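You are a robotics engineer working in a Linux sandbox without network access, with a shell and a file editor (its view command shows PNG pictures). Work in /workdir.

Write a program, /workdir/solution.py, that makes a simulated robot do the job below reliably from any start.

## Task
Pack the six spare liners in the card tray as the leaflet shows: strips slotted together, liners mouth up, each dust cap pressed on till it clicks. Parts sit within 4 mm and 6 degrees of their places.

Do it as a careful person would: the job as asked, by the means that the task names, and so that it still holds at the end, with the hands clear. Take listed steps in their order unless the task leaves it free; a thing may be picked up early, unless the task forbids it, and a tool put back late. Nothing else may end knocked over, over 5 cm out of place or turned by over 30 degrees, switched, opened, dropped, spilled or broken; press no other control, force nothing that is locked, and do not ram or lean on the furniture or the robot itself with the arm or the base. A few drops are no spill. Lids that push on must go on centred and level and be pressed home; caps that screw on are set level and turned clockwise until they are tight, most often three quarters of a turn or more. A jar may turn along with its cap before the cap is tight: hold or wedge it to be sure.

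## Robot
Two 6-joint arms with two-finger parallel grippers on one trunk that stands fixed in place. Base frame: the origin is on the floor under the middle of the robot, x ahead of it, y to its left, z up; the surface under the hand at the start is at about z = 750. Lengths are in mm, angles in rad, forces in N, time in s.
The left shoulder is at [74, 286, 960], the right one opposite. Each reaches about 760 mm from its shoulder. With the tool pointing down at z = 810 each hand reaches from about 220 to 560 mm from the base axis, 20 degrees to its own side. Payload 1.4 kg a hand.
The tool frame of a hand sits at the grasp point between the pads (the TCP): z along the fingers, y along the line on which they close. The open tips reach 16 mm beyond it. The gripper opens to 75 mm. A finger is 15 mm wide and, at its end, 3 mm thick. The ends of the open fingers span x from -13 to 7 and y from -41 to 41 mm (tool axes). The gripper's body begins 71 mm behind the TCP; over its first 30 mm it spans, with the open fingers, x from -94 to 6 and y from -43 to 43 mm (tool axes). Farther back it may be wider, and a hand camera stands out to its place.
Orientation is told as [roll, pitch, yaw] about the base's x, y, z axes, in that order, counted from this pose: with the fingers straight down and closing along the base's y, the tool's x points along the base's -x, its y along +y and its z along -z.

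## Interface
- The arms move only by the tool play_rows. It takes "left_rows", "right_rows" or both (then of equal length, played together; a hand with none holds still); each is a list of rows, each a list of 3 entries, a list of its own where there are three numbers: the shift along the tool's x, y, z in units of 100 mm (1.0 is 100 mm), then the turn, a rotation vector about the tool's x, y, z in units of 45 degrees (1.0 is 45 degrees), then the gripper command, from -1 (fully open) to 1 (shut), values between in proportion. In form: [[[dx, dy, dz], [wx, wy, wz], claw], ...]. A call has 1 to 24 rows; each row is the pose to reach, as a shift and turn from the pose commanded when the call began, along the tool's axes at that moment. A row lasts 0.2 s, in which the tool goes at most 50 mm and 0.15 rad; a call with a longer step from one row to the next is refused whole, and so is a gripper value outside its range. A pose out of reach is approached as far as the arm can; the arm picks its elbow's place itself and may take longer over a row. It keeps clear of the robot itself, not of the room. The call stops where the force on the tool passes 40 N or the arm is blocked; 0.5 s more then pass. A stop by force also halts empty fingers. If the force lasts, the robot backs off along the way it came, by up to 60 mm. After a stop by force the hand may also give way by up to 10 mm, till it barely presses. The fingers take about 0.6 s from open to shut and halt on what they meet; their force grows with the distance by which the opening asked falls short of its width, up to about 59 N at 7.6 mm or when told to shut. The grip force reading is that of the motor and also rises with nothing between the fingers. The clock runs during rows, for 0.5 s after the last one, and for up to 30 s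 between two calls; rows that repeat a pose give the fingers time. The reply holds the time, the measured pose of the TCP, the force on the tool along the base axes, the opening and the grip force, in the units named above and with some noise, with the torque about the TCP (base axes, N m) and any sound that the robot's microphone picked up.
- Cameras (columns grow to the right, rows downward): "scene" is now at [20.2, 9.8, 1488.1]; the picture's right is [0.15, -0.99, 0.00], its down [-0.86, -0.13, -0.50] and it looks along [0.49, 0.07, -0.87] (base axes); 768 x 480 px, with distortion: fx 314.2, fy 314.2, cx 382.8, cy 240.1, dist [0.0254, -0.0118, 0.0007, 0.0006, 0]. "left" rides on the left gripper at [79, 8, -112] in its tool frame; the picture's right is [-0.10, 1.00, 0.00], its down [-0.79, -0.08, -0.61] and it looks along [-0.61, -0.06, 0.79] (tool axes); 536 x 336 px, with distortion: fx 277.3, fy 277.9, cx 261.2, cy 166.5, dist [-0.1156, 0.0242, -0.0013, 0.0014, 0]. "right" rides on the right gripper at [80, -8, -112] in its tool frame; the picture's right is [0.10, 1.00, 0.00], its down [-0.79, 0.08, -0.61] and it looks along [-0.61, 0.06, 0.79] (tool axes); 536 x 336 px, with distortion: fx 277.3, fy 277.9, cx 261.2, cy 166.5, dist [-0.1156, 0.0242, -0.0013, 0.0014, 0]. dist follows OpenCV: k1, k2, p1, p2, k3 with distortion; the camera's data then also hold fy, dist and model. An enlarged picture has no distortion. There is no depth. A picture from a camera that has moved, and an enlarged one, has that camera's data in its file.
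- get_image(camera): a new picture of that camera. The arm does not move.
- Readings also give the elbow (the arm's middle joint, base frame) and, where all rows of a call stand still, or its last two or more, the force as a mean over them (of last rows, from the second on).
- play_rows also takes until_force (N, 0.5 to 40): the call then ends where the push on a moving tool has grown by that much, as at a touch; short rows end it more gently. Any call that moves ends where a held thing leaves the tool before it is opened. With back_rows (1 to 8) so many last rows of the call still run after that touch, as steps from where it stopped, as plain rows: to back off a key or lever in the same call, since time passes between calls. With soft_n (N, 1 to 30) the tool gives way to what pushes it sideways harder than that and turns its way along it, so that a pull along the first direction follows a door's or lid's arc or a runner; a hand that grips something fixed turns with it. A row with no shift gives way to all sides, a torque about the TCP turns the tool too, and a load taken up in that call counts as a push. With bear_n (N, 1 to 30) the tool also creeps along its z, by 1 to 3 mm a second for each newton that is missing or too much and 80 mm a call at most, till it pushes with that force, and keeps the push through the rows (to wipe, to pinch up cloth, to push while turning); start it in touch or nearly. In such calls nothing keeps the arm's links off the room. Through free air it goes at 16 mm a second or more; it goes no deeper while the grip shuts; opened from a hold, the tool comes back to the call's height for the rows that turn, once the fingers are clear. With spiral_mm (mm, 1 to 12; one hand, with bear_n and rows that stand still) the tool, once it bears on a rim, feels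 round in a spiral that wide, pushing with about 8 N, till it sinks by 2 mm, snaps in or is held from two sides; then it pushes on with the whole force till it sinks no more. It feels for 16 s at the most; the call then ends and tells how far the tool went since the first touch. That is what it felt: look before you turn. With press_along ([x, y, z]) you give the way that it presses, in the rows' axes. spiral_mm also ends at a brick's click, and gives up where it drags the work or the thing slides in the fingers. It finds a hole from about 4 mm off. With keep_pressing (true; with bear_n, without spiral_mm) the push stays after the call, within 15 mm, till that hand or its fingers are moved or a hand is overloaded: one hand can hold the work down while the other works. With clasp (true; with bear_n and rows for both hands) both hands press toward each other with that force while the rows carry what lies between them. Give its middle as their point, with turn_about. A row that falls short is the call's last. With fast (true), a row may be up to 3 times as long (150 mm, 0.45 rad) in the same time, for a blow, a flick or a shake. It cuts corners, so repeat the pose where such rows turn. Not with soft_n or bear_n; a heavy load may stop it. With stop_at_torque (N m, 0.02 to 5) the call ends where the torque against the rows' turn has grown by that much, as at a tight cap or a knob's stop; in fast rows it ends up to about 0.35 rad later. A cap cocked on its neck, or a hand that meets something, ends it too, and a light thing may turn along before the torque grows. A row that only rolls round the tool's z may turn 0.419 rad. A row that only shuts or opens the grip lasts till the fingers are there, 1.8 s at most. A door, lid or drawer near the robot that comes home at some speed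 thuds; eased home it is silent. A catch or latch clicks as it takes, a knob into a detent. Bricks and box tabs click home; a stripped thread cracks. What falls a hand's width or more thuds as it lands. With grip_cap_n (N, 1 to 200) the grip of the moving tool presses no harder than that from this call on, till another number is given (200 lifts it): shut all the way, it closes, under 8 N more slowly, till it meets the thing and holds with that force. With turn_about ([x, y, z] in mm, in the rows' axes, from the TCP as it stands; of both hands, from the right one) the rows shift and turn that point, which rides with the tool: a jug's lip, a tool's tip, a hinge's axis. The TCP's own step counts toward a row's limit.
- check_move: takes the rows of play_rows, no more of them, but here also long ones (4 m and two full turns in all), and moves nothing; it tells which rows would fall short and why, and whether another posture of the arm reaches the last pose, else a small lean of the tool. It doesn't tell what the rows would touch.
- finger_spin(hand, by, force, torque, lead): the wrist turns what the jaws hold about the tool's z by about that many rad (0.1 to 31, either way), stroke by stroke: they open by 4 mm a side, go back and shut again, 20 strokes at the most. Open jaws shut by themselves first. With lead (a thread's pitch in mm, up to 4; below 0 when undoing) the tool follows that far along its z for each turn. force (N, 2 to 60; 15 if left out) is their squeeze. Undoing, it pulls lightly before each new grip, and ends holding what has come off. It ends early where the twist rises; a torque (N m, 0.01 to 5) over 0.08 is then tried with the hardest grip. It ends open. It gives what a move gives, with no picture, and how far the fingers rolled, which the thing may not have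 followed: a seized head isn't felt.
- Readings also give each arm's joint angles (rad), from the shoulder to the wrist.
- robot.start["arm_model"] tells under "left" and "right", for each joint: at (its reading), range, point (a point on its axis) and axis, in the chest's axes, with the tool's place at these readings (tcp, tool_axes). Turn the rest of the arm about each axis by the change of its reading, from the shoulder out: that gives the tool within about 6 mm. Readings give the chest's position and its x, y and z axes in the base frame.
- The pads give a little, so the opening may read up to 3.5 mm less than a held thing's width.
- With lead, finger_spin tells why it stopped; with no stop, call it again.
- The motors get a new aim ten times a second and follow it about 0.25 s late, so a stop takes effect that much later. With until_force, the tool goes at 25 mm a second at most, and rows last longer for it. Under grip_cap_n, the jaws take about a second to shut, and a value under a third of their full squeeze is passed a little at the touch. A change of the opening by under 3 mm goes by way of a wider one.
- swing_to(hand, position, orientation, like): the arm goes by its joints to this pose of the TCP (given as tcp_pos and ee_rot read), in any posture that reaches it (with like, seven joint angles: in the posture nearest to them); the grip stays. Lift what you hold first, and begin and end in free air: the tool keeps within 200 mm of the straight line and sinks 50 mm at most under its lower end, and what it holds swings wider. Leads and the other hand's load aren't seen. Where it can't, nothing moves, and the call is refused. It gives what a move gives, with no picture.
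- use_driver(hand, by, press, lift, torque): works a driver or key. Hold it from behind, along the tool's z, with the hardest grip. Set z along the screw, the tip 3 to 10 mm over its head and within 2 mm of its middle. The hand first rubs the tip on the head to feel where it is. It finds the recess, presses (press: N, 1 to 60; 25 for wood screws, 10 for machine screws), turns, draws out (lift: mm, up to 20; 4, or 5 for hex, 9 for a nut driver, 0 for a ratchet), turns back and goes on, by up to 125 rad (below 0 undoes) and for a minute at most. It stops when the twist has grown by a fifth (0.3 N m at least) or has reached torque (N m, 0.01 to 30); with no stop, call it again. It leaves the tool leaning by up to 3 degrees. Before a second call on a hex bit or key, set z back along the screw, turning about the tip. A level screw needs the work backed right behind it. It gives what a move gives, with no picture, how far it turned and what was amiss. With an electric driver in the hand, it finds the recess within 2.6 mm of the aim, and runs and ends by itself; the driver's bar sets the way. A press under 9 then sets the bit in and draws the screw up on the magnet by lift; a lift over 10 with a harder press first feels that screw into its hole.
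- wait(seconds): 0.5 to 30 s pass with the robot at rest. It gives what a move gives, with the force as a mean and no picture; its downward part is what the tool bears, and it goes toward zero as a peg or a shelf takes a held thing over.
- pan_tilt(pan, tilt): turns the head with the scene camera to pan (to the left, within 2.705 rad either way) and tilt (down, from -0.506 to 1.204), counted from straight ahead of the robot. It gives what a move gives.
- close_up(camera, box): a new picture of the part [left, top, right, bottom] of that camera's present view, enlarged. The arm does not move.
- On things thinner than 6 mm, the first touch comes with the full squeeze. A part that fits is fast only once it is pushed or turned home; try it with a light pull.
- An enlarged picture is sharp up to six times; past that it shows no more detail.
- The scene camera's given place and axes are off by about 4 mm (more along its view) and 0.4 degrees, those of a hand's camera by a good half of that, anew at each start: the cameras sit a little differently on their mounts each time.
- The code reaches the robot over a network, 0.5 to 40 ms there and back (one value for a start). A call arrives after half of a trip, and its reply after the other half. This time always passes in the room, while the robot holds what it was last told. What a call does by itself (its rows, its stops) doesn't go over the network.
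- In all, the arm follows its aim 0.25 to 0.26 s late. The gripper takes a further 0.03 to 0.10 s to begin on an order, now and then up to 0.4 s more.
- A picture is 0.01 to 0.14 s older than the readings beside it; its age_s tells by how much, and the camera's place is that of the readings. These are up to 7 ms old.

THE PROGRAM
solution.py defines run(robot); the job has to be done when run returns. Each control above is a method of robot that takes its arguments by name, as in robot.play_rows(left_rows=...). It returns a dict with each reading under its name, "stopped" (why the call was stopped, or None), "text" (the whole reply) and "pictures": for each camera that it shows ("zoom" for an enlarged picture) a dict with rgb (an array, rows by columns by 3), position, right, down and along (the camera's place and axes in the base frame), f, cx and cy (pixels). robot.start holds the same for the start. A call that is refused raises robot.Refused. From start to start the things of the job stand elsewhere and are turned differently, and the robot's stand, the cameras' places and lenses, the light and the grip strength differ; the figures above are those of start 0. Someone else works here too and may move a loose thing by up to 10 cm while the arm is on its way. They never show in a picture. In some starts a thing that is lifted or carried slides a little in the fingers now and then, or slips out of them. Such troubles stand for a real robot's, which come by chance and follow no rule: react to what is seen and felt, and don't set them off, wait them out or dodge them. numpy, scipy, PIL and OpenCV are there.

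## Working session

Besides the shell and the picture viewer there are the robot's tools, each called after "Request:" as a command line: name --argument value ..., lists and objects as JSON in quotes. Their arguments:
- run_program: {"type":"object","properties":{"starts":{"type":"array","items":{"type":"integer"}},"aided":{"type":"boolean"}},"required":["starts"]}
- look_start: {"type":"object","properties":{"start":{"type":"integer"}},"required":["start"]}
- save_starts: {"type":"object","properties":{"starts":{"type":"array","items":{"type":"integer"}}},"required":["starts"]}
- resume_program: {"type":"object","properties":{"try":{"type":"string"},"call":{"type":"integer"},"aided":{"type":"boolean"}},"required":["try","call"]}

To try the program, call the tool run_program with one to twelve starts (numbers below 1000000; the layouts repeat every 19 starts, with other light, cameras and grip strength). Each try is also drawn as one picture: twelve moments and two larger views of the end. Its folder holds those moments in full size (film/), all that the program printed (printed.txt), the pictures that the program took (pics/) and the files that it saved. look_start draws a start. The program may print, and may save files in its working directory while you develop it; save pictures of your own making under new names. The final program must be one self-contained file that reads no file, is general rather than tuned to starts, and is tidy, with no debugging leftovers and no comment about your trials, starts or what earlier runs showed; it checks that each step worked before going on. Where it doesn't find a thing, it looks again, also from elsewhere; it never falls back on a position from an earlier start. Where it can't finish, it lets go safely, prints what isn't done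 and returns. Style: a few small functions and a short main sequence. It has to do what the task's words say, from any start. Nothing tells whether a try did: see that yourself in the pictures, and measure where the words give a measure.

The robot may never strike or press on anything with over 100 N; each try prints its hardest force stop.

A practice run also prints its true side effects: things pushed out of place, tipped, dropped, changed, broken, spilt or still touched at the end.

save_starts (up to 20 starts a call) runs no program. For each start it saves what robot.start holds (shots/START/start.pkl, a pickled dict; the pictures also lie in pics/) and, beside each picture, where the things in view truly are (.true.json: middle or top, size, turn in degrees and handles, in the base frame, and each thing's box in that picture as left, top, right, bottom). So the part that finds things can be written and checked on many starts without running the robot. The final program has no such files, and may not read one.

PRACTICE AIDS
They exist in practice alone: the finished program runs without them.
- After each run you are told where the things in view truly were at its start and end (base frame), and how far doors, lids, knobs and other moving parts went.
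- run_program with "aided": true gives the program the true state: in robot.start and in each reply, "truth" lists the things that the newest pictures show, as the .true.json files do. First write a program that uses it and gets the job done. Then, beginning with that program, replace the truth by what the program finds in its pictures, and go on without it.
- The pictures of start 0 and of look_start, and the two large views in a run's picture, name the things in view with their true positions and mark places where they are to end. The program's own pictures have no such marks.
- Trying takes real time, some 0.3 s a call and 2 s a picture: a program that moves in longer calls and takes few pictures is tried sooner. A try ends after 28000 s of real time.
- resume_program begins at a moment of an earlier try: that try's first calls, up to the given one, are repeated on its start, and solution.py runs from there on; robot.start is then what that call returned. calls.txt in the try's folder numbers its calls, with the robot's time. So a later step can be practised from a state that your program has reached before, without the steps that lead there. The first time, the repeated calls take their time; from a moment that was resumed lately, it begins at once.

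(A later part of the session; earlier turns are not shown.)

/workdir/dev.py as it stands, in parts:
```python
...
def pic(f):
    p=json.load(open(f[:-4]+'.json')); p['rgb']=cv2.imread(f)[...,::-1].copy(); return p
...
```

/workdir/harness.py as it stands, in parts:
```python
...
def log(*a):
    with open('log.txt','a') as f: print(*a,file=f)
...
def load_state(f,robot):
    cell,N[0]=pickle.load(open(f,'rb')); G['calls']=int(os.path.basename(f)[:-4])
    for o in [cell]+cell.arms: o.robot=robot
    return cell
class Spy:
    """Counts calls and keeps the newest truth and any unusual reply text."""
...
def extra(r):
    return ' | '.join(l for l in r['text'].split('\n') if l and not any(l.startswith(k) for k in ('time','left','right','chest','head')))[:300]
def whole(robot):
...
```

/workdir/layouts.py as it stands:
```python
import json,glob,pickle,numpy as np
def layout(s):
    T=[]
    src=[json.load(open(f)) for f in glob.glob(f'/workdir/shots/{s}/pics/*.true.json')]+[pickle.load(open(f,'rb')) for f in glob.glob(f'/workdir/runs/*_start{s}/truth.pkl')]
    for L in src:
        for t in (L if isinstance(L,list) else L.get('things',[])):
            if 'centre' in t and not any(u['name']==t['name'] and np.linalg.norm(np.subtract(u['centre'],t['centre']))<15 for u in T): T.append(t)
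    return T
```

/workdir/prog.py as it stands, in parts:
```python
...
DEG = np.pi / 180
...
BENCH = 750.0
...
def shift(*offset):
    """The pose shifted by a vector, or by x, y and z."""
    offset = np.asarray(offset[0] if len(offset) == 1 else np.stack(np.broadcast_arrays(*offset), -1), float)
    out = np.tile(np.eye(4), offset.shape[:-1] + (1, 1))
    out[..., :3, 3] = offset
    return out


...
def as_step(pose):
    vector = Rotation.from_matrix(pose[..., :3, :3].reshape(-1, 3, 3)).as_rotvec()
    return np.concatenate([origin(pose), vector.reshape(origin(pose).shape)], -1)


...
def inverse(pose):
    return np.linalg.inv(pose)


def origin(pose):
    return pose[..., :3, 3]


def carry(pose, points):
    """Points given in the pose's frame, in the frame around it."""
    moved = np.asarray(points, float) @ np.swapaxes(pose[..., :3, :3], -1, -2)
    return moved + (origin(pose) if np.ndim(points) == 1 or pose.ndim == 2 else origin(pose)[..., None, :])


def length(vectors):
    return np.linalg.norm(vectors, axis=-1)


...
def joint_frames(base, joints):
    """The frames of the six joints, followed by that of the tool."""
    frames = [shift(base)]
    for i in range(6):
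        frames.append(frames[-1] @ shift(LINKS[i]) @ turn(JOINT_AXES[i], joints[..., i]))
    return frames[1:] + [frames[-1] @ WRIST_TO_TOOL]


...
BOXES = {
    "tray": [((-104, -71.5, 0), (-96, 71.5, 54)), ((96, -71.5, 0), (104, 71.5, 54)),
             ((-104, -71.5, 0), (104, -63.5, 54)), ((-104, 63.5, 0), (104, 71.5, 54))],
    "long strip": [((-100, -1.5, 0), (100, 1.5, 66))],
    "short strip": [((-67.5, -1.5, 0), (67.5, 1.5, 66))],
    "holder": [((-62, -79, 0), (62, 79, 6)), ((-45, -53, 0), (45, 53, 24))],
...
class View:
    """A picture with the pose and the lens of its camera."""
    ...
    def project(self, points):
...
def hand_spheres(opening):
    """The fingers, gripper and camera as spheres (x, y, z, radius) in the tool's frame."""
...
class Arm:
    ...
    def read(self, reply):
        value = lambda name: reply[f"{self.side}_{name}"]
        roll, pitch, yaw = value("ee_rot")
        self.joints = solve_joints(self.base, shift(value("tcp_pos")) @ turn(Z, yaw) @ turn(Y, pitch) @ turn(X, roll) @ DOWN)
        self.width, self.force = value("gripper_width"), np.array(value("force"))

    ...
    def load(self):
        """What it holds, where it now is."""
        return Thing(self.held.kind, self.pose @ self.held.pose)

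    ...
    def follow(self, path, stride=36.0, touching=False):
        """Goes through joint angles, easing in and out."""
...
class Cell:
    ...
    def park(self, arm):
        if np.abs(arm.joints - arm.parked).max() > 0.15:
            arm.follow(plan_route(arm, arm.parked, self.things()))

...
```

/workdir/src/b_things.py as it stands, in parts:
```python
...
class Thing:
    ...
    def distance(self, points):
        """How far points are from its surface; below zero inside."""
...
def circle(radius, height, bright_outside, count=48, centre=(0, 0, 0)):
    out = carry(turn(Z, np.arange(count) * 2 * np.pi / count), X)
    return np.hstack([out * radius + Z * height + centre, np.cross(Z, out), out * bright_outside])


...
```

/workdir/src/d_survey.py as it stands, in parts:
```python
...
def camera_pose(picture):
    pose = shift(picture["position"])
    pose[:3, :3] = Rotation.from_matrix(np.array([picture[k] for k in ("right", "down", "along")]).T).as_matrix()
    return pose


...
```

```bash
cd /workdir && python3 - <<'EOF'
s=open('harness.py').read()
s=s.replace("not any(l.startswith(k) for k in ('time','left','right','chest','head'))","not any(l.startswith(k) for k in ('time:','left_','right_','chest ','head pan'))")
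open('harness.py','w').write(s)
EOF
cat > solution.py <<'EOF'
import sys; sys.path.insert(0,'/workdir')
from harness import *
def run(robot):
    cell=load_state('/workdir/runs/026_start13/s/620.pkl',Spy(robot))
    for a in cell.arms: cell.park(a)
    a=cell.arms[1]
    a.follow([[0,-.1,.2,1.0,0,0]])
    def chk(path):
        P=joint_frames(a.base,np.vstack([a.joints+a.lead,path]))[-1]; S=as_step(inverse(P[0])@P[1:])
        return robot.check_move(right_rows=[[(s[:3]/100).tolist(),(s[3:]/(45*DEG)).tolist(),-1] for s in S])['text']
    for q in ([0,-.6,1.13,.45,0,0],[0,-.6,.8,.8,0,0],[0,-.6,.5,1.4,0,0],[0,-.3,1.0,.9,0,0],[1.5,.2,.15,1.1,0,1.8],[1.3,.2,.15,1.1,0,-1.6]):
        path=np.linspace(a.joints,q,21)[1:]; log(q,chk(path)[:330])
    q=np.array([0,-.6,1.13,.45,0,0]); a.follow([q]); log(a.joints.round(2).tolist()); r=robot.play_rows(right_rows=[[[0,0,0],[0,0,0],-1]]*3); a.read(r); log(a.joints.round(2).tolist(),r.keys())
EOF
```

```text
(no output)
```

Request:
resume_program --try "026_start13" --call 620 --aided true

```text
start 13: the program ran to its end; ended at 1339 s after 11 calls; force stops 0; side effects: none; picture: runs/028_start13/film.png
truly, at the start (base frame, mm): brown card tray middle [322.0, 21.0, 777.0], turned 174.0 degrees; long card strip middle [510.0, -220.0, 789.0], turned -90.0 degrees; short card strip middle [420.0, -220.0, 789.0], turned -90.0 degrees; short card strip middle [465.0, -220.0, 789.0], turned -90.0 degrees; spare glass liner middle [281.0, 164.0, 812.0], turned 36.0 degrees; spare glass liner middle [485.0, 542.0, 812.0], turned 121.0 degrees; spare glass liner middle [292.0, 312.0, 812.0], turned -175.0 degrees; spare glass liner middle [553.0, 312.0, 812.0], turned 104.0 degrees; spare glass liner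 middle [592.0, 438.0, 812.0], turned -161.0 degrees; spare glass liner middle [506.0, 115.0, 812.0], turned 149.0 degrees; yellow dust cap middle [267.0, -301.0, 758.0], turned 10.0 degrees; yellow dust cap middle [480.0, -78.0, 758.0], turned -170.0 degrees; yellow dust cap middle [386.0, -113.0, 758.0], turned 169.0 degrees; yellow dust cap middle [350.0, -415.0, 758.0], turned 166.0 degrees; yellow dust cap middle [343.0, -328.0, 758.0], turned -4.0 degrees; yellow dust cap middle [229.0, -209.0, 758.0], turned -165.0 degrees
truly, at the end (base frame, mm): brown card tray middle [271.0, -21.0, 777.0], turned 178.0 degrees; long card strip middle [271.0, -21.0, 787.0], turned 178.0 degrees; short card strip middle [304.0, -22.0, 787.0], turned -91.0 degrees; short card strip middle [238.0, -20.0, 787.0], turned -92.0 degrees; spare glass liner middle [207.0, -49.0, 816.0], turned 53.0 degrees; spare glass liner middle [334.0, 12.0, 816.0], turned 59.0 degrees; spare glass liner middle [272.0, 14.0, 816.0], turned -150.0 degrees; spare glass liner middle [209.0, 12.0, 816.0], turned 150.0 degrees; spare glass liner middle [338.0, -55.0, 816.0], turned 139.0 degrees; spare glass liner middle [273.0, -51.0, 816.0], turned 72.0 degrees; yellow dust cap middle [267.0, -301.0, 758.0], turned 10.0 degrees; yellow dust cap middle [480.0, -78.0, 758.0], turned -170.0 degrees; yellow dust cap middle [386.0, -113.0, 758.0], turned 169.0 degrees; yellow dust cap middle [350.0, -415.0, 758.0], turned 166.0 degrees; yellow dust cap middle [343.0, -328.0, 758.0], turned -4.0 degrees; yellow dust cap middle [229.0, -209.0, 758.0], turned -165.0 degrees
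```

```bash
cd /workdir && cat runs/028_start13/log.txt | cut -c1-480
```

```text
   ! 621 right joints allow a turn about the tool's z of: [2.967, -1.396]
   ! 622 right joints allow a turn about the tool's z of: [2.094, -2.094]
   ! 623 right joints allow a turn about the tool's z of: [2.094, -2.094]
[0, -0.6, 1.13, 0.45, 0, 0] right hand would fall short: row 19, 20 (row 19: the arm would meet the robot's body; short by 11.0 mm and 0.0 rad; no clear posture reaches the last pose from here; it does with the tool turned by [-0.157, 0.192, -0.105] rad about the base axes)
[0, -0.6, 0.8, 0.8, 0, 0] every row is in reach
[0, -0.6, 0.5, 1.4, 0, 0] every row is in reach
[0, -0.3, 1.0, 0.9, 0, 0] right hand would fall short: row 16, 17, 18, 19, 20 (row 16: the arm would meet the robot's body; short by 4.0 mm and 0.017 rad; no clear posture reaches the last pose from here; it does with the tool turned by [0.524, 0.0, -0.017] rad about the base axes)
[1.5, 0.2, 0.15, 1.1, 0, 1.8] every row is in reach
[1.3, 0.2, 0.15, 1.1, 0, -1.6] every row is in reach
   ! 624 right hand out of reach, approached as far as the arm can: row 7 (row 7: the arm would meet the robot's body; short by 11.0 mm and 0.0 rad) | right joints allow a turn about the tool's z of: [2.269, -2.269]
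[-0.02, -0.56, 1.03, 0.52, 0.02, -0.02]
[-0.02, -0.56, 1.03, 0.52, 0.02, -0.02] dict_keys(['stopped', 'text', 'time', 'left_tcp_pos', 'left_ee_rot', 'left_force', 'left_mean force', 'left_ft_torque', 'left_gripper_width', 'left_finger_force', 'left_joint angles', 'left_elbow', 'right_tcp_pos', 'right_ee_rot', 'right_force', 'right_mean force', 'right_ft_torque', 'right_gripper_width', 'right_finger_force', 'right_joint angles', 'right_elbow', "right joints allow a turn about the tool's z of", 'chest position', 'che
```

```bash
cd /workdir && sed -i "s/('time:','left_','right_','chest ','head pan')/('time:','left_','right_','chest ','head pan','left joints','right joints')/" harness.py
cat > solution.py <<'EOF'
import sys; sys.path.insert(0,'/workdir')
from harness import *
import re
def run(robot):
    cell=load_state('/workdir/runs/026_start13/s/620.pkl',Spy(robot)); R=np.random.default_rng(1); out=[]
    for a in cell.arms: cell.park(a)
    a=cell.arms[1]
    a.follow([[0.3,0.1,0,1.0,0,0]])
    while len(out)<500:
        q=R.uniform([-1.6,-.7,-.8,-.5,-1.2,-2],[1.7,1.2,1.4,1.5,1.2,2]); p=origin(joint_frames(a.base,q)[-1])
        if p[2]<760 or p[0]>340: continue
        path=np.linspace(a.joints,q,25)[1:]
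        P=joint_frames(a.base,np.vstack([a.joints+a.lead,path]))[-1]; S=as_step(inverse(P[0])@P[1:])
        t=robot.check_move(right_rows=[[(s[:3]/100).tolist(),(s[3:]/(45*DEG)).tolist(),-1] for s in S])['text']
        m=re.search(r'\(row (\d+): ([^;]*)',t); out.append((path,int(m[1])-1 if m else None,m[2] if m else ''))
    pickle.dump(out,open('body.pkl','wb'))
    robot.pan_tilt(pan=0,tilt=1.2); robot.get_image(camera='scene')
EOF
```

```text
(no output)
```

Request:
resume_program --try "026_start13" --call 620 --aided true

```text
start 13: the program ran to its end; ended at 1343 s after 505 calls; force stops 0; side effects: none; picture: runs/029_start13/film.png
truly, at the start (base frame, mm): brown card tray middle [322.0, 21.0, 777.0], turned 174.0 degrees; long card strip middle [510.0, -220.0, 789.0], turned -90.0 degrees; short card strip middle [420.0, -220.0, 789.0], turned -90.0 degrees; short card strip middle [465.0, -220.0, 789.0], turned -90.0 degrees; spare glass liner middle [281.0, 164.0, 812.0], turned 36.0 degrees; spare glass liner middle [485.0, 542.0, 812.0], turned 121.0 degrees; spare glass liner middle [292.0, 312.0, 812.0], turned -175.0 degrees; spare glass liner middle [553.0, 312.0, 812.0], turned 104.0 degrees; spare glass liner middle [592.0, 438.0, 812.0], turned -161.0 degrees; spare glass liner middle [506.0, 115.0, 812.0], turned 149.0 degrees; yellow dust cap middle [267.0, -301.0, 758.0], turned 10.0 degrees; yellow dust cap middle [480.0, -78.0, 758.0], turned -170.0 degrees; yellow dust cap middle [386.0, -113.0, 758.0], turned 169.0 degrees; yellow dust cap middle [350.0, -415.0, 758.0], turned 166.0 degrees; yellow dust cap middle [343.0, -328.0, 758.0], turned -4.0 degrees; yellow dust cap middle [229.0, -209.0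, 758.0], turned -165.0 degrees
truly, at the end (base frame, mm): brown card tray middle [271.0, -21.0, 777.0], turned 178.0 degrees; long card strip middle [271.0, -21.0, 787.0], turned 178.0 degrees; short card strip middle [304.0, -22.0, 787.0], turned -91.0 degrees; short card strip middle [238.0, -20.0, 787.0], turned -92.0 degrees; spare glass liner middle [207.0, -49.0, 816.0], turned 53.0 degrees; spare glass liner middle [334.0, 12.0, 816.0], turned 59.0 degrees; spare glass liner middle [272.0, 14.0, 816.0], turned -150.0 degrees; spare glass liner middle [209.0, 12.0, 816.0], turned 150.0 degrees; spare glass liner middle [338.0, -55.0, 816.0], turned 139.0 degrees; spare glass liner middle [273.0, -51.0, 816.0], turned 72.0 degrees; yellow dust cap middle [267.0, -301.0, 758.0], turned 10.0 degrees; yellow dust cap middle [480.0, -78.0, 758.0], turned -170.0 degrees; yellow dust cap middle [386.0, -113.0, 758.0], turned 169.0 degrees; yellow dust cap middle [350.0, -415.0, 758.0], turned 166.0 degrees; yellow dust cap middle [343.0, -328.0, 758.0], turned -4.0 degrees; yellow dust cap middle [229.0, -209.0, 758.0], turned -165.0 degrees
```

```bash
cd /workdir && cat > t.py <<'EOF'
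from dev import *
import collections
D=pickle.load(open('runs/029_start13/body.pkl','rb')); print(collections.Counter(d[2] for d in D)); base=np.array([60,-300,960.])
bad=np.array([p[i] for p,i,w in D if 'body' in w]); good=np.vstack([p[:i] for p,i,w in D])
H=hand_spheres(75)
def pts(q): return carry(joint_frames(base,q)[-1],H[:,:3])
def seg(P,a,b):
    a,b=a[...,None,:],b[...,None,:]; t=np.clip(((P-a)*(b-a)).sum(-1)/((b-a)**2).sum(-1),0,1); return length(P-a-t[...,None]*(b-a))
def feats(q):
    P=pts(q); F=joint_frames(base,q)
    f=[seg(P,base-Z*90,base),seg(P,origin(F[1]),origin(F[2])),seg(P,carry(F[2],(60,0,60)),carry(F[2],(200,0,60))),seg(P,np.array([0,0,800.]),np.array([0,0,1500.]))]
    BOXES['d']=[((-200,-400,-300),(130,400,130))]; f.append(Thing('d',shift(0,0,BENCH)).distance(P))
    return np.stack([(x-H[:,3]).min(-1) for x in f],-1)
print('good min',feats(good).min(0)); B=feats(bad); G=feats(good).min(0); k=(B-G).argmin(1)
for i in range(5): print(i,np.sort(B[k==i,i]).round().astype(int))
p=pic(sorted(glob.glob('runs/029_start13/pics/*scene.png'))[-1]); v=View(p,camera_pose(p)); im=v.rgb[...,::-1].copy()
for x in (100,130,160):
  for u in v.project([(x,y,880) for y in range(-400,401,20)]): cv2.circle(im,tuple(u.astype(int)),1,(255,0,255),-1)
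cv2.imwrite('v/a.png',im)
EOF
python3 t.py
```

```text
Counter({'': 309, "the arm would meet the robot's body": 150, "the arm can't take that pose from this posture": 12, 'the arm would meet the other arm': 10, 'the arm is stretched': 7, 'joint 4 at its end (1 is at the shoulder)': 5, 'joint 6 at its end (1 is at the shoulder)': 4, 'joint 1 at its end (1 is at the shoulder)': 2, 'joint 3 at its end (1 is at the shoulder)': 1})
good min [ 51.8  25.5  55.6 -15.  -33.6]
0 [37 40 50 50 56 57 57 57 58 58 59 59 61 62 62 63 64 72 76 79]
1 [18 25 26 27 30 33 40]
2 [60 60 62 62 62 62 62 63 64 64 65 65 66 66 66 66 67 67 67 67 68 68 68 68 69 69 69 69 69 69 70 70 70 70 71 71 71 71 71 71 72 72 72 72 72 72 73 73 73 73 74 74 74 74 75 75 75 75 75 76 76 76 76
 77 77 77 77 77 77 78 79 79 80 80 80 81 81 82 82 82 82 82 83 83 83 83 83 83 83 84 84 85 85 85 85 85 85 86 86 86 86 86 86 86 86]
3 [-17 -17 -10  -6  -2   0   0]
4 [-42 -39 -37 -30 -27 -26 -25 -23 -18 -17 -11]
```

```bash
cd /workdir && cat >> t.py <<'EOF'
Gd=feats(good)
for th in ((60,30,-20),(65,35,-10),(70,40,0)):
    hit=lambda B:(B[:,0]<th[0])|(B[:,1]<th[1])|(B[:,4]<th[2]); print(th,hit(B).mean(),hit(Gd).sum(),len(Gd))
print(np.c_[bad[~hit(B)]*10,B[~hit(B)],origin(joint_frames(base,bad[~hit(B)])[-1])].round().astype(int)[:12])
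for w in ("can't","joint 4","joint 6","stretched","other arm"): print(w,(np.array([p[i] for p,i,x in D if w in x])[:5]*100).round().astype(int).tolist())
EOF
python3 t.py | tail -21
```

```text
4 [-42 -39 -37 -30 -27 -26 -25 -23 -18 -17 -11]
(60, 30, -20) 0.18 14 10821
(65, 35, -10) 0.3 36 10821
(70, 40, 0) 0.37333333333333335 75 10821
[[  -9    8    6   11   -6   11  125  142   71  393   28   74 -437  791]
 [  16   -2   -2   -2   -5   10  478  293   85   -2  507  113   65 1500]
 [   9    4    4   10    1    8  208  171   72  119   27  172  -84  841]
 [   9    4    3   11    5   -9  219  185   70  165   22  195  -67  857]
 [  12    6    1    5   -1   14  392  278   83  130   21  180  155  818]
 [  -1    6    7   12   -5    7  105   73   65  303    3  148 -374  854]
 [   9    6    4    9    3    2  178  135   74  150   10  174  -80  810]
 [   8    6    3   12    3    7  195  155   66  158   24  170  -92  856]
 [   8    6    6    8    0   -9  160  174   76  193   29  210 -204  772]
 [   8    7    9    5   -4  -10  126  165   83  224    1  214 -286  742]
 [  -6   -1   11    4   -4    7  111  115   85  349   34  201 -450  812]
 [   0    6    6   12   -1    5  106   98   67  295   31  185 -285  836]]
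can't [[109, -55, -57, 141, 58, -62], [-153, -39, -12, 56, -33, 153], [89, -53, -60, 61, 15, 36], [-104, -48, -1, -3, -99, 90], [12, -57, -42, 13, 50, 47]]
joint 4 [[-127, -29, 60, 69, -72, 158], [-138, -60, -33, -22, 116, -199], [-93, -3, 40, 36, -91, 186], [30, -55, -60, 144, 74, 69], [-124, 63, -33, 128, 107, 165]]
joint 6 [[-80, -45, -53, -13, -82, 111], [-113, 43, 100, -11, 99, 189], [-135, 25, 70, 102, 43, 135], [-37, -34, -55, -21, -87, 127]]
stretched [[-145, -37, -38, 57, -12, 183], [-124, 70, -5, -42, -88, 122], [-132, 71, -25, 24, 17, 183], [-104, 10, -13, 12, -58, 175], [-103, -38, -54, 51, -98, 108]]
other arm [[136, 45, -50, -17, -8, -150], [139, 76, -65, 54, 18, 129], [128, 83, -45, -3, 80, 113], [122, 80, -37, 33, 81, 133], [128, 104, -59, 9, 72, 119]]
```

```bash
cd /workdir && ls && wc -l src/*.py && cat src/a_geometry.py src/b_things.py
```

```text
__pycache__
build.py
dev.py
ed.py
exp_strip.py
fit0.py
harness.py
hd.py
kin.py
layouts.py
lg
mont.py
pics
plan_test.py
prog.py
runs
shots
show.py
solution.py
src
start0
survey_test.py
t.py
v
vis.py
  131 src/a_geometry.py
  191 src/b_things.py
  215 src/c_vision.py
  174 src/d_survey.py
  201 src/e_arm.py
  181 src/f_plan.py
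  298 src/g_cell.py
  141 src/h_handling.py
   89 src/i_strips.py
  112 src/j_main.py
 1733 total
"""Packs six glass liners in the card tray: strips first, then the liners, then the dust caps.

Lengths are in mm and angles in rad. A pose is a 4 x 4 matrix in the base frame; most functions
take whole arrays of poses. Every part's frame lies at the middle of its underside, z up.
"""
import collections
import copy
import itertools

import cv2
import numpy as np
from scipy.spatial.transform import Rotation

DEG = np.pi / 180
X, Y, Z = np.eye(3)
BENCH = 750.0


class Trouble(Exception):
    """A step did not work out; the message says what was seen or felt."""


# ---------------------------------------------------------------- poses

def shift(*offset):
    """The pose shifted by a vector, or by x, y and z."""
    offset = np.asarray(offset[0] if len(offset) == 1 else np.stack(np.broadcast_arrays(*offset), -1), float)
    out = np.tile(np.eye(4), offset.shape[:-1] + (1, 1))
    out[..., :3, 3] = offset
    return out


def turn(axis, angle=1.0):
    """The pose turned by the rotation vector axis * angle."""
    vector = np.asarray(axis, float) * np.asarray(angle, float)[..., None]
    out = shift(vector * 0)
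    out[..., :3, :3] = Rotation.from_rotvec(vector.reshape(-1, 3)).as_matrix().reshape(vector.shape + (3,))
    return out


def nudge(step):
    """The pose of six numbers: a shift and a rotation vector."""
    step = np.asarray(step, float)
    return shift(step[..., :3]) @ turn(step[..., 3:])


def as_step(pose):
    vector = Rotation.from_matrix(pose[..., :3, :3].reshape(-1, 3, 3)).as_rotvec()
    return np.concatenate([origin(pose), vector.reshape(origin(pose).shape)], -1)


def between(start, end, share):
    """The poses on the straight way from one pose to another."""
    return start @ nudge(as_step(inverse(start) @ end) * np.asarray(share)[..., None])


def inverse(pose):
    return np.linalg.inv(pose)


def origin(pose):
    return pose[..., :3, 3]


def carry(pose, points):
    """Points given in the pose's frame, in the frame around it."""
    moved = np.asarray(points, float) @ np.swapaxes(pose[..., :3, :3], -1, -2)
    return moved + (origin(pose) if np.ndim(points) == 1 or pose.ndim == 2 else origin(pose)[..., None, :])


def length(vectors):
    return np.linalg.norm(vectors, axis=-1)


def unit(vectors):
    return vectors / (length(vectors)[..., None] + 1e-12)


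def heading(vector):
    return np.arctan2(vector[..., 1], vector[..., 0])


def tilt(pose):
    return np.arccos(np.clip(pose[..., 2, 2], -1, 1))


def levelled(pose, height):
    """The pose standing level at a height, with the same place and heading."""
    return shift(pose[0, 3], pose[1, 3], height) @ turn(Z, heading(pose[:3, 0]))


def grid(*ranges):
    """One flat array for each range, together holding all their combinations."""
    return [a.ravel() for a in np.meshgrid(*ranges, indexing="ij")]


# ---------------------------------------------------------------- kinematics

# Joints are counted from the pose with the upper arm upright and the hand straight ahead, alike for both arms.
JOINT_AXES = np.array([Z, Y, Y, Y, Z, X])
LINKS = np.array([[0, 0, 0], [20, 0, 0], [0, 0, 264], [245, 0, 60], [74, 0, 0], [0, 0, 0.0]])
WRIST_TO_TOOL = shift(166.3, 0, -44) @ turn(Y, 90 * DEG)
JOINT_LOW = np.array([-2.5, -1.53, -1.2, -1.53, -1.3, -2.05])
JOINT_HIGH = np.array([2.5, 2.05, 1.48, 1.53, 1.3, 2.05])
DOWN = turn(Y, np.pi)


def joint_frames(base, joints):
    """The frames of the six joints, followed by that of the tool."""
    frames = [shift(base)]
    for i in range(6):
        frames.append(frames[-1] @ shift(LINKS[i]) @ turn(JOINT_AXES[i], joints[..., i]))
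    return frames[1:] + [frames[-1] @ WRIST_TO_TOOL]


def solve_joints(base, tool):
    """The elbow-up joint angles of tool poses; NaN where the arm is too short."""
    hand = tool @ inverse(WRIST_TO_TOOL)
    pan = heading(origin(hand) - base)
    hand = turn(Z, -pan) @ shift(-base) @ hand
    pitch = np.arctan2(-hand[..., 2, 0], hand[..., 0, 0])
    swing = np.arcsin(np.clip(hand[..., 1, 0], -1, 1))
    roll = np.arctan2(-hand[..., 1, 2], hand[..., 1, 1])
    out = hand[..., 0, 3] - LINKS[1, 0] - LINKS[4, 0] * np.cos(pitch)
    up = hand[..., 2, 3] + LINKS[4, 0] * np.sin(pitch)
    upper, fore = length(LINKS[2:4])
    with np.errstate(invalid="ignore"):
        bend = np.arccos((out ** 2 + up ** 2 - upper ** 2 - fore ** 2) / (2 * upper * fore))
    shoulder = np.arctan2(out, up) - np.arctan2(fore * np.sin(bend), upper + fore * np.cos(bend))
    elbow = bend - np.arctan2(LINKS[3, 0], LINKS[3, 2])
    return np.stack([pan, shoulder, elbow, pitch - shoulder - elbow, swing, roll], -1)


# ---------------------------------------------------------------- the things and their shapes

LINER_HEIGHT, LINER_RADIUS = 125.0, 28.5
CAP_HEIGHT, CAP_RADIUS, CAP_DEPTH = 15.0, 19.8, 8.5
STRIP_HEIGHT, TRAY_HEIGHT, CARD, CELL = 66.0, 54.0, 3.0, 65.0
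PLATE, RING_PITCH = 6.0, 82.0
STRIP_LENGTH = {"long strip": 200.0, "short strip": 135.0}

# Round things as (height, radius) pairs, the others as boxes of (low corner, high corner).
PROFILES = {
    "liner": np.array([(0, 15), (0.6, 18), (2, 21), (3.7, 23.4), (6, 25.5), (9.5, 27.4), (15, 28.5), (78, 28.5),
                       (84, 27.9), (90, 26.5), (98, 23.5), (108, 19), (116, 16), (120, 15.7), (125, 16.5)]),
    "cap": np.array([(0, 20), (15, 19.3)]),
}
BOXES = {
    "tray": [((-104, -71.5, 0), (-96, 71.5, 54)), ((96, -71.5, 0), (104, 71.5, 54)),
             ((-104, -71.5, 0), (104, -63.5, 54)), ((-104, 63.5, 0), (104, 71.5, 54))],
    "long strip": [((-100, -1.5, 0), (100, 1.5, 66))],
    "short strip": [((-67.5, -1.5, 0), (67.5, 1.5, 66))],
    "holder": [((-62, -79, 0), (62, 79, 6)), ((-45, -53, 0), (45, 53, 24))],
    "rack": [((-128, -85, 0), (128, 85, 6)), ((-116, -75, 0), (116, 75, 32))],
    "leaflet": [((0, -210, 0), (40, 210, 300))],
    "clutter": [((-600, -300, 0), (600, 0, 260))],
    "trunk": [((-200, -130, 0), (110, 130, 900))],
}


class Thing:
    def __init__(self, kind, pose):
        self.kind, self.pose = kind, pose

    def distance(self, points):
        """How far points are from its surface; below zero inside."""
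        local = carry(inverse(self.pose), points)
        if self.kind in PROFILES:
            heights, radii = PROFILES[self.kind].T
            sideways = np.hypot(local[..., 0], local[..., 1]) - np.interp(local[..., 2], heights, radii)
            gaps = [np.stack([sideways, np.abs(local[..., 2] - heights[-1] / 2) - heights[-1] / 2], -1)]
        else:
            gaps = [np.maximum(low - local, local - high) for low, high in np.array(BOXES[self.kind])]
        return np.min([length(np.maximum(gap, 0)) + np.minimum(gap.max(-1), 0) for gap in gaps], 0)

    def spheres(self):
        """Its rough shape as spheres (x, y, z, radius)."""
        if self.kind in STRIP_LENGTH:
            x, z = grid(np.linspace(-0.5, 0.5, 9) * STRIP_LENGTH[self.kind], [2, STRIP_HEIGHT])
            shape = np.c_[x, 0 * x, z, 0 * x + 2]
        elif self.kind == "tray":
            rim = [(x, y) for x, y in zip(*grid(np.linspace(-100, 100, 13), np.linspace(-67.5, 67.5, 9))) if abs(x) > 99 or abs(y) > 67]
            shape = np.array([(x, y, z, 4) for x, y in rim for z in (5, 30, 50)])
        elif self.kind == "liner":
            shape = np.array([(0, 0, 26, 28.5), (0, 0, 53, 28.5), (0, 0, 80, 28.5), (0, 0, 112, 18)])
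        else:
            shape = np.array([(x, y, 7.5, 9) for x, y in ((11, 0), (-11, 0), (0, 11), (0, -11))])
        return np.c_[carry(self.pose, shape[:, :3]), shape[:, 3]]

    def hull(self, margin):
        """Points whose convex hull holds it."""
        if self.kind in PROFILES:
            heights, radii = PROFILES[self.kind].T
            heights = heights + np.interp(heights, heights[[0, -1]], (-margin, margin))
            parts = [circle(radius + margin, height, 0, 16)[:, :3] for height, radius in zip(heights, radii)]
        else:
            parts = [np.stack(grid(*zip(low - margin, high + margin)), -1) for low, high in np.array(BOXES[self.kind])]
        return carry(self.pose, np.vstack(parts))

    def hides(self, eye, points, margin):
        """Which points it covers as seen from the eye, when grown by the margin."""
        eye, points = carry(inverse(self.pose), eye), carry(inverse(self.pose), points)
        rays = eye - points + 1e-9
        if self.kind in PROFILES:
            heights, radii = PROFILES[self.kind].T
            levels = np.linspace(0, heights[-1], 26)[:, None]
            share = (levels - points[:, 2]) / rays[:, 2]
            off_axis = length(points[:, :2] + share[..., None] * rays[:, :2])
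            return ((share > 0) & (share < 1) & (off_axis < np.interp(levels, heights, radii) + margin)).any(0)
        corners = np.array(BOXES[self.kind]) + [[-margin], [margin]]
        share = (corners[:, :, None] - points) / rays
        return (np.maximum(share.min(1).max(-1), 0) < np.minimum(share.max(1).min(-1), 1)).any(0)


# An outline is a row for each sample of an edge: its point, its direction, and the way to
# its brighter side (zero where either side may be the brighter).

def straight(start, end, bright=(0, 0, 0), step=4.0, trim=2.5):
    start, end = np.asarray(start, float), np.asarray(end, float)
    size, along = length(end - start), unit(end - start)
    points = start + np.linspace(trim, size - trim, max(2, int(size / step)))[:, None] * along
    return np.hstack([points, np.tile(np.r_[along, bright], (len(points), 1))])


def circle(radius, height, bright_outside, count=48, centre=(0, 0, 0)):
    out = carry(turn(Z, np.arange(count) * 2 * np.pi / count), X)
    return np.hstack([out * radius + Z * height + centre, np.cross(Z, out), out * bright_outside])


def moved_outline(pose, edges):
    return np.hstack([carry(pose, edges[:, :3]), edges[:, 3:6] @ pose[:3, :3].T, edges[:, 6:] @ pose[:3, :3].T])


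def tray_outline(eye):
    edges, top = [], Z * TRAY_HEIGHT
    for out, along, inner, half, grooves in ((X, Y, 96, 63.5, [0]), (Y, X, 63.5, 96, [-CELL / 2, CELL / 2])):
        for side in (out, -out):
            wall, face = side * inner, side * (inner + 8)
            if eye @ side < inner + 8:
                rim = face - side * 0.3 + Z * (TRAY_HEIGHT - 0.3)
                edges.append(straight(rim - along * (half + 6), rim + along * (half + 6), -side))
            else:
                edges.append(straight(face - along * (half + 6) + Z / 2, face + along * (half + 6) + Z / 2, Z))
            stops = [-half, *grooves, half]
            inside_seen = eye @ side < inner - 10
            for a, b in zip(stops, stops[1:]):
                edges.append(straight(wall + along * a + top, wall + along * b + top, side * inside_seen, trim=4))
            for at, way in itertools.product(grooves if inside_seen else [], (along, -along)):
                foot = wall + along * at + way * 1.9
                edges.append(straight(foot + Z * 6, foot + top, way))
    return np.vstack(edges)


def strip_outline(kind, eye):
    half, top = STRIP_LENGTH[kind] / 2, Z * STRIP_HEIGHT
    near = Y * np.sign(eye[1]) * CARD / 2
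    spans = [(-half, -37), (-28, 28), (37, half)] if kind == "long strip" else [(-half, half)]
    edges = [straight(X * a + face + top, X * b + face + top, -face, 3.0, 4) for a, b in spans for face in (near, -near)]
    for end in (X * half, -X * half):
        for face in (near, -near) if eye @ unit(end) > half else (near,):
            edges.append(straight(end + face, end + face + top, step=3.0, trim=4))
    if abs(eye[1]) > CARD:
        edges.append(straight(near - X * half, near + X * half, step=3.0, trim=4))
    return np.vstack(edges)


HOLDER_SLOTS = [("short strip", shift(0, -45, PLATE)), ("short strip", shift(0, 0, PLATE)),
                ("long strip", shift(0, 45, PLATE))]
RINGS = np.array([(x * RING_PITCH, y * RING_PITCH / 2, 0) for x in (-1, 0, 1) for y in (-1, 1)])


def holder_outline(eye):
    """The three strips as they stand in their holder."""
    edges = np.vstack([moved_outline(at, strip_outline(kind, eye - origin(at))) for kind, at in HOLDER_SLOTS])
    return edges[~np.any([Thing(kind, at).hides(eye, edges[:, :3], -0.3) for kind, at in HOLDER_SLOTS], 0)]


def rack_outline(eye):
    return np.vstack([circle(radius, 32, 0, 24, centre) for centre in RINGS for radius in (31, 34)])


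def leaflet_outline(eye):
    left, right, up = Y * 210, -Y * 210, 130 * Z
    return np.vstack([straight(left, right, up), straight(left, left + up, -Y), straight(right, right + up, Y)])


def cap_outline(eye):
    """The silhouette: the near half of the foot and the far half of the top."""
    foot, top = circle(CAP_RADIUS, 0, -1, 72), circle(19.3, CAP_HEIGHT - 0.7, -1, 72)
    return np.vstack([foot[foot[:, :2] @ eye[:2] > CAP_RADIUS ** 2], top[top[:, :2] @ unit(eye[:2]) < -3]])


def lip_outline(eye):
    """The outer and the inner silhouette of the rolled lip; the eye may be an array of points."""
    middle = circle(14.75, LINER_HEIGHT - 2, 0, 36)
    out = unit(np.cross(middle[:, 3:6], eye[..., None, :] - middle[:, :3]))
    return np.concatenate([middle + np.concatenate([side * out, 0 * out, 0 * out], -1) for side in (2, -2)], -2)


def flank_outline(eye):
    """The silhouette of a liner's body; the eye may be an array of points."""
    heights = np.tile(np.r_[1, 2.5, 5, 8, 12:116:5], 2)
    radii, above = (np.interp(heights + rise, *PROFILES["liner"].T) for rise in (0, 0.1))
    slopes = (above - radii) * 10
    aside = np.arccos(np.clip((radii + slopes * (eye[..., 2:] - heights)) / length(eye[..., None, :2]), -1, 1))
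    angles = heading(eye)[..., None] + aside * np.repeat([1, -1], len(heights) // 2)
    out = np.stack([np.cos(angles), np.sin(angles), 0 * angles], -1)
    points = out * radii[:, None] + Z * heights[:, None]
    return np.concatenate([points, unit(np.cross(out - Z * slopes[:, None], points - eye[..., None, :])), 0 * out], -1)


def liner_outline(eye):
    """The flanks and the lip; of a lip seen from the side, only its crest."""
    lip, above = lip_outline(eye), unit(eye - LINER_HEIGHT * Z)[2]
    if above < 0.4:
        lip = lip[(lip[:, 2] > LINER_HEIGHT - 2) & (above * (lip[:, :2] @ eye[:2]) < 0)]
    return np.vstack([lip, flank_outline(eye)])


OUTLINES = {"tray": tray_outline, "holder": holder_outline, "rack": rack_outline, "leaflet": leaflet_outline,
            "cap": cap_outline, "liner": liner_outline, "long strip": lambda eye: strip_outline("long strip", eye),
            "short strip": lambda eye: strip_outline("short strip", eye)}
```

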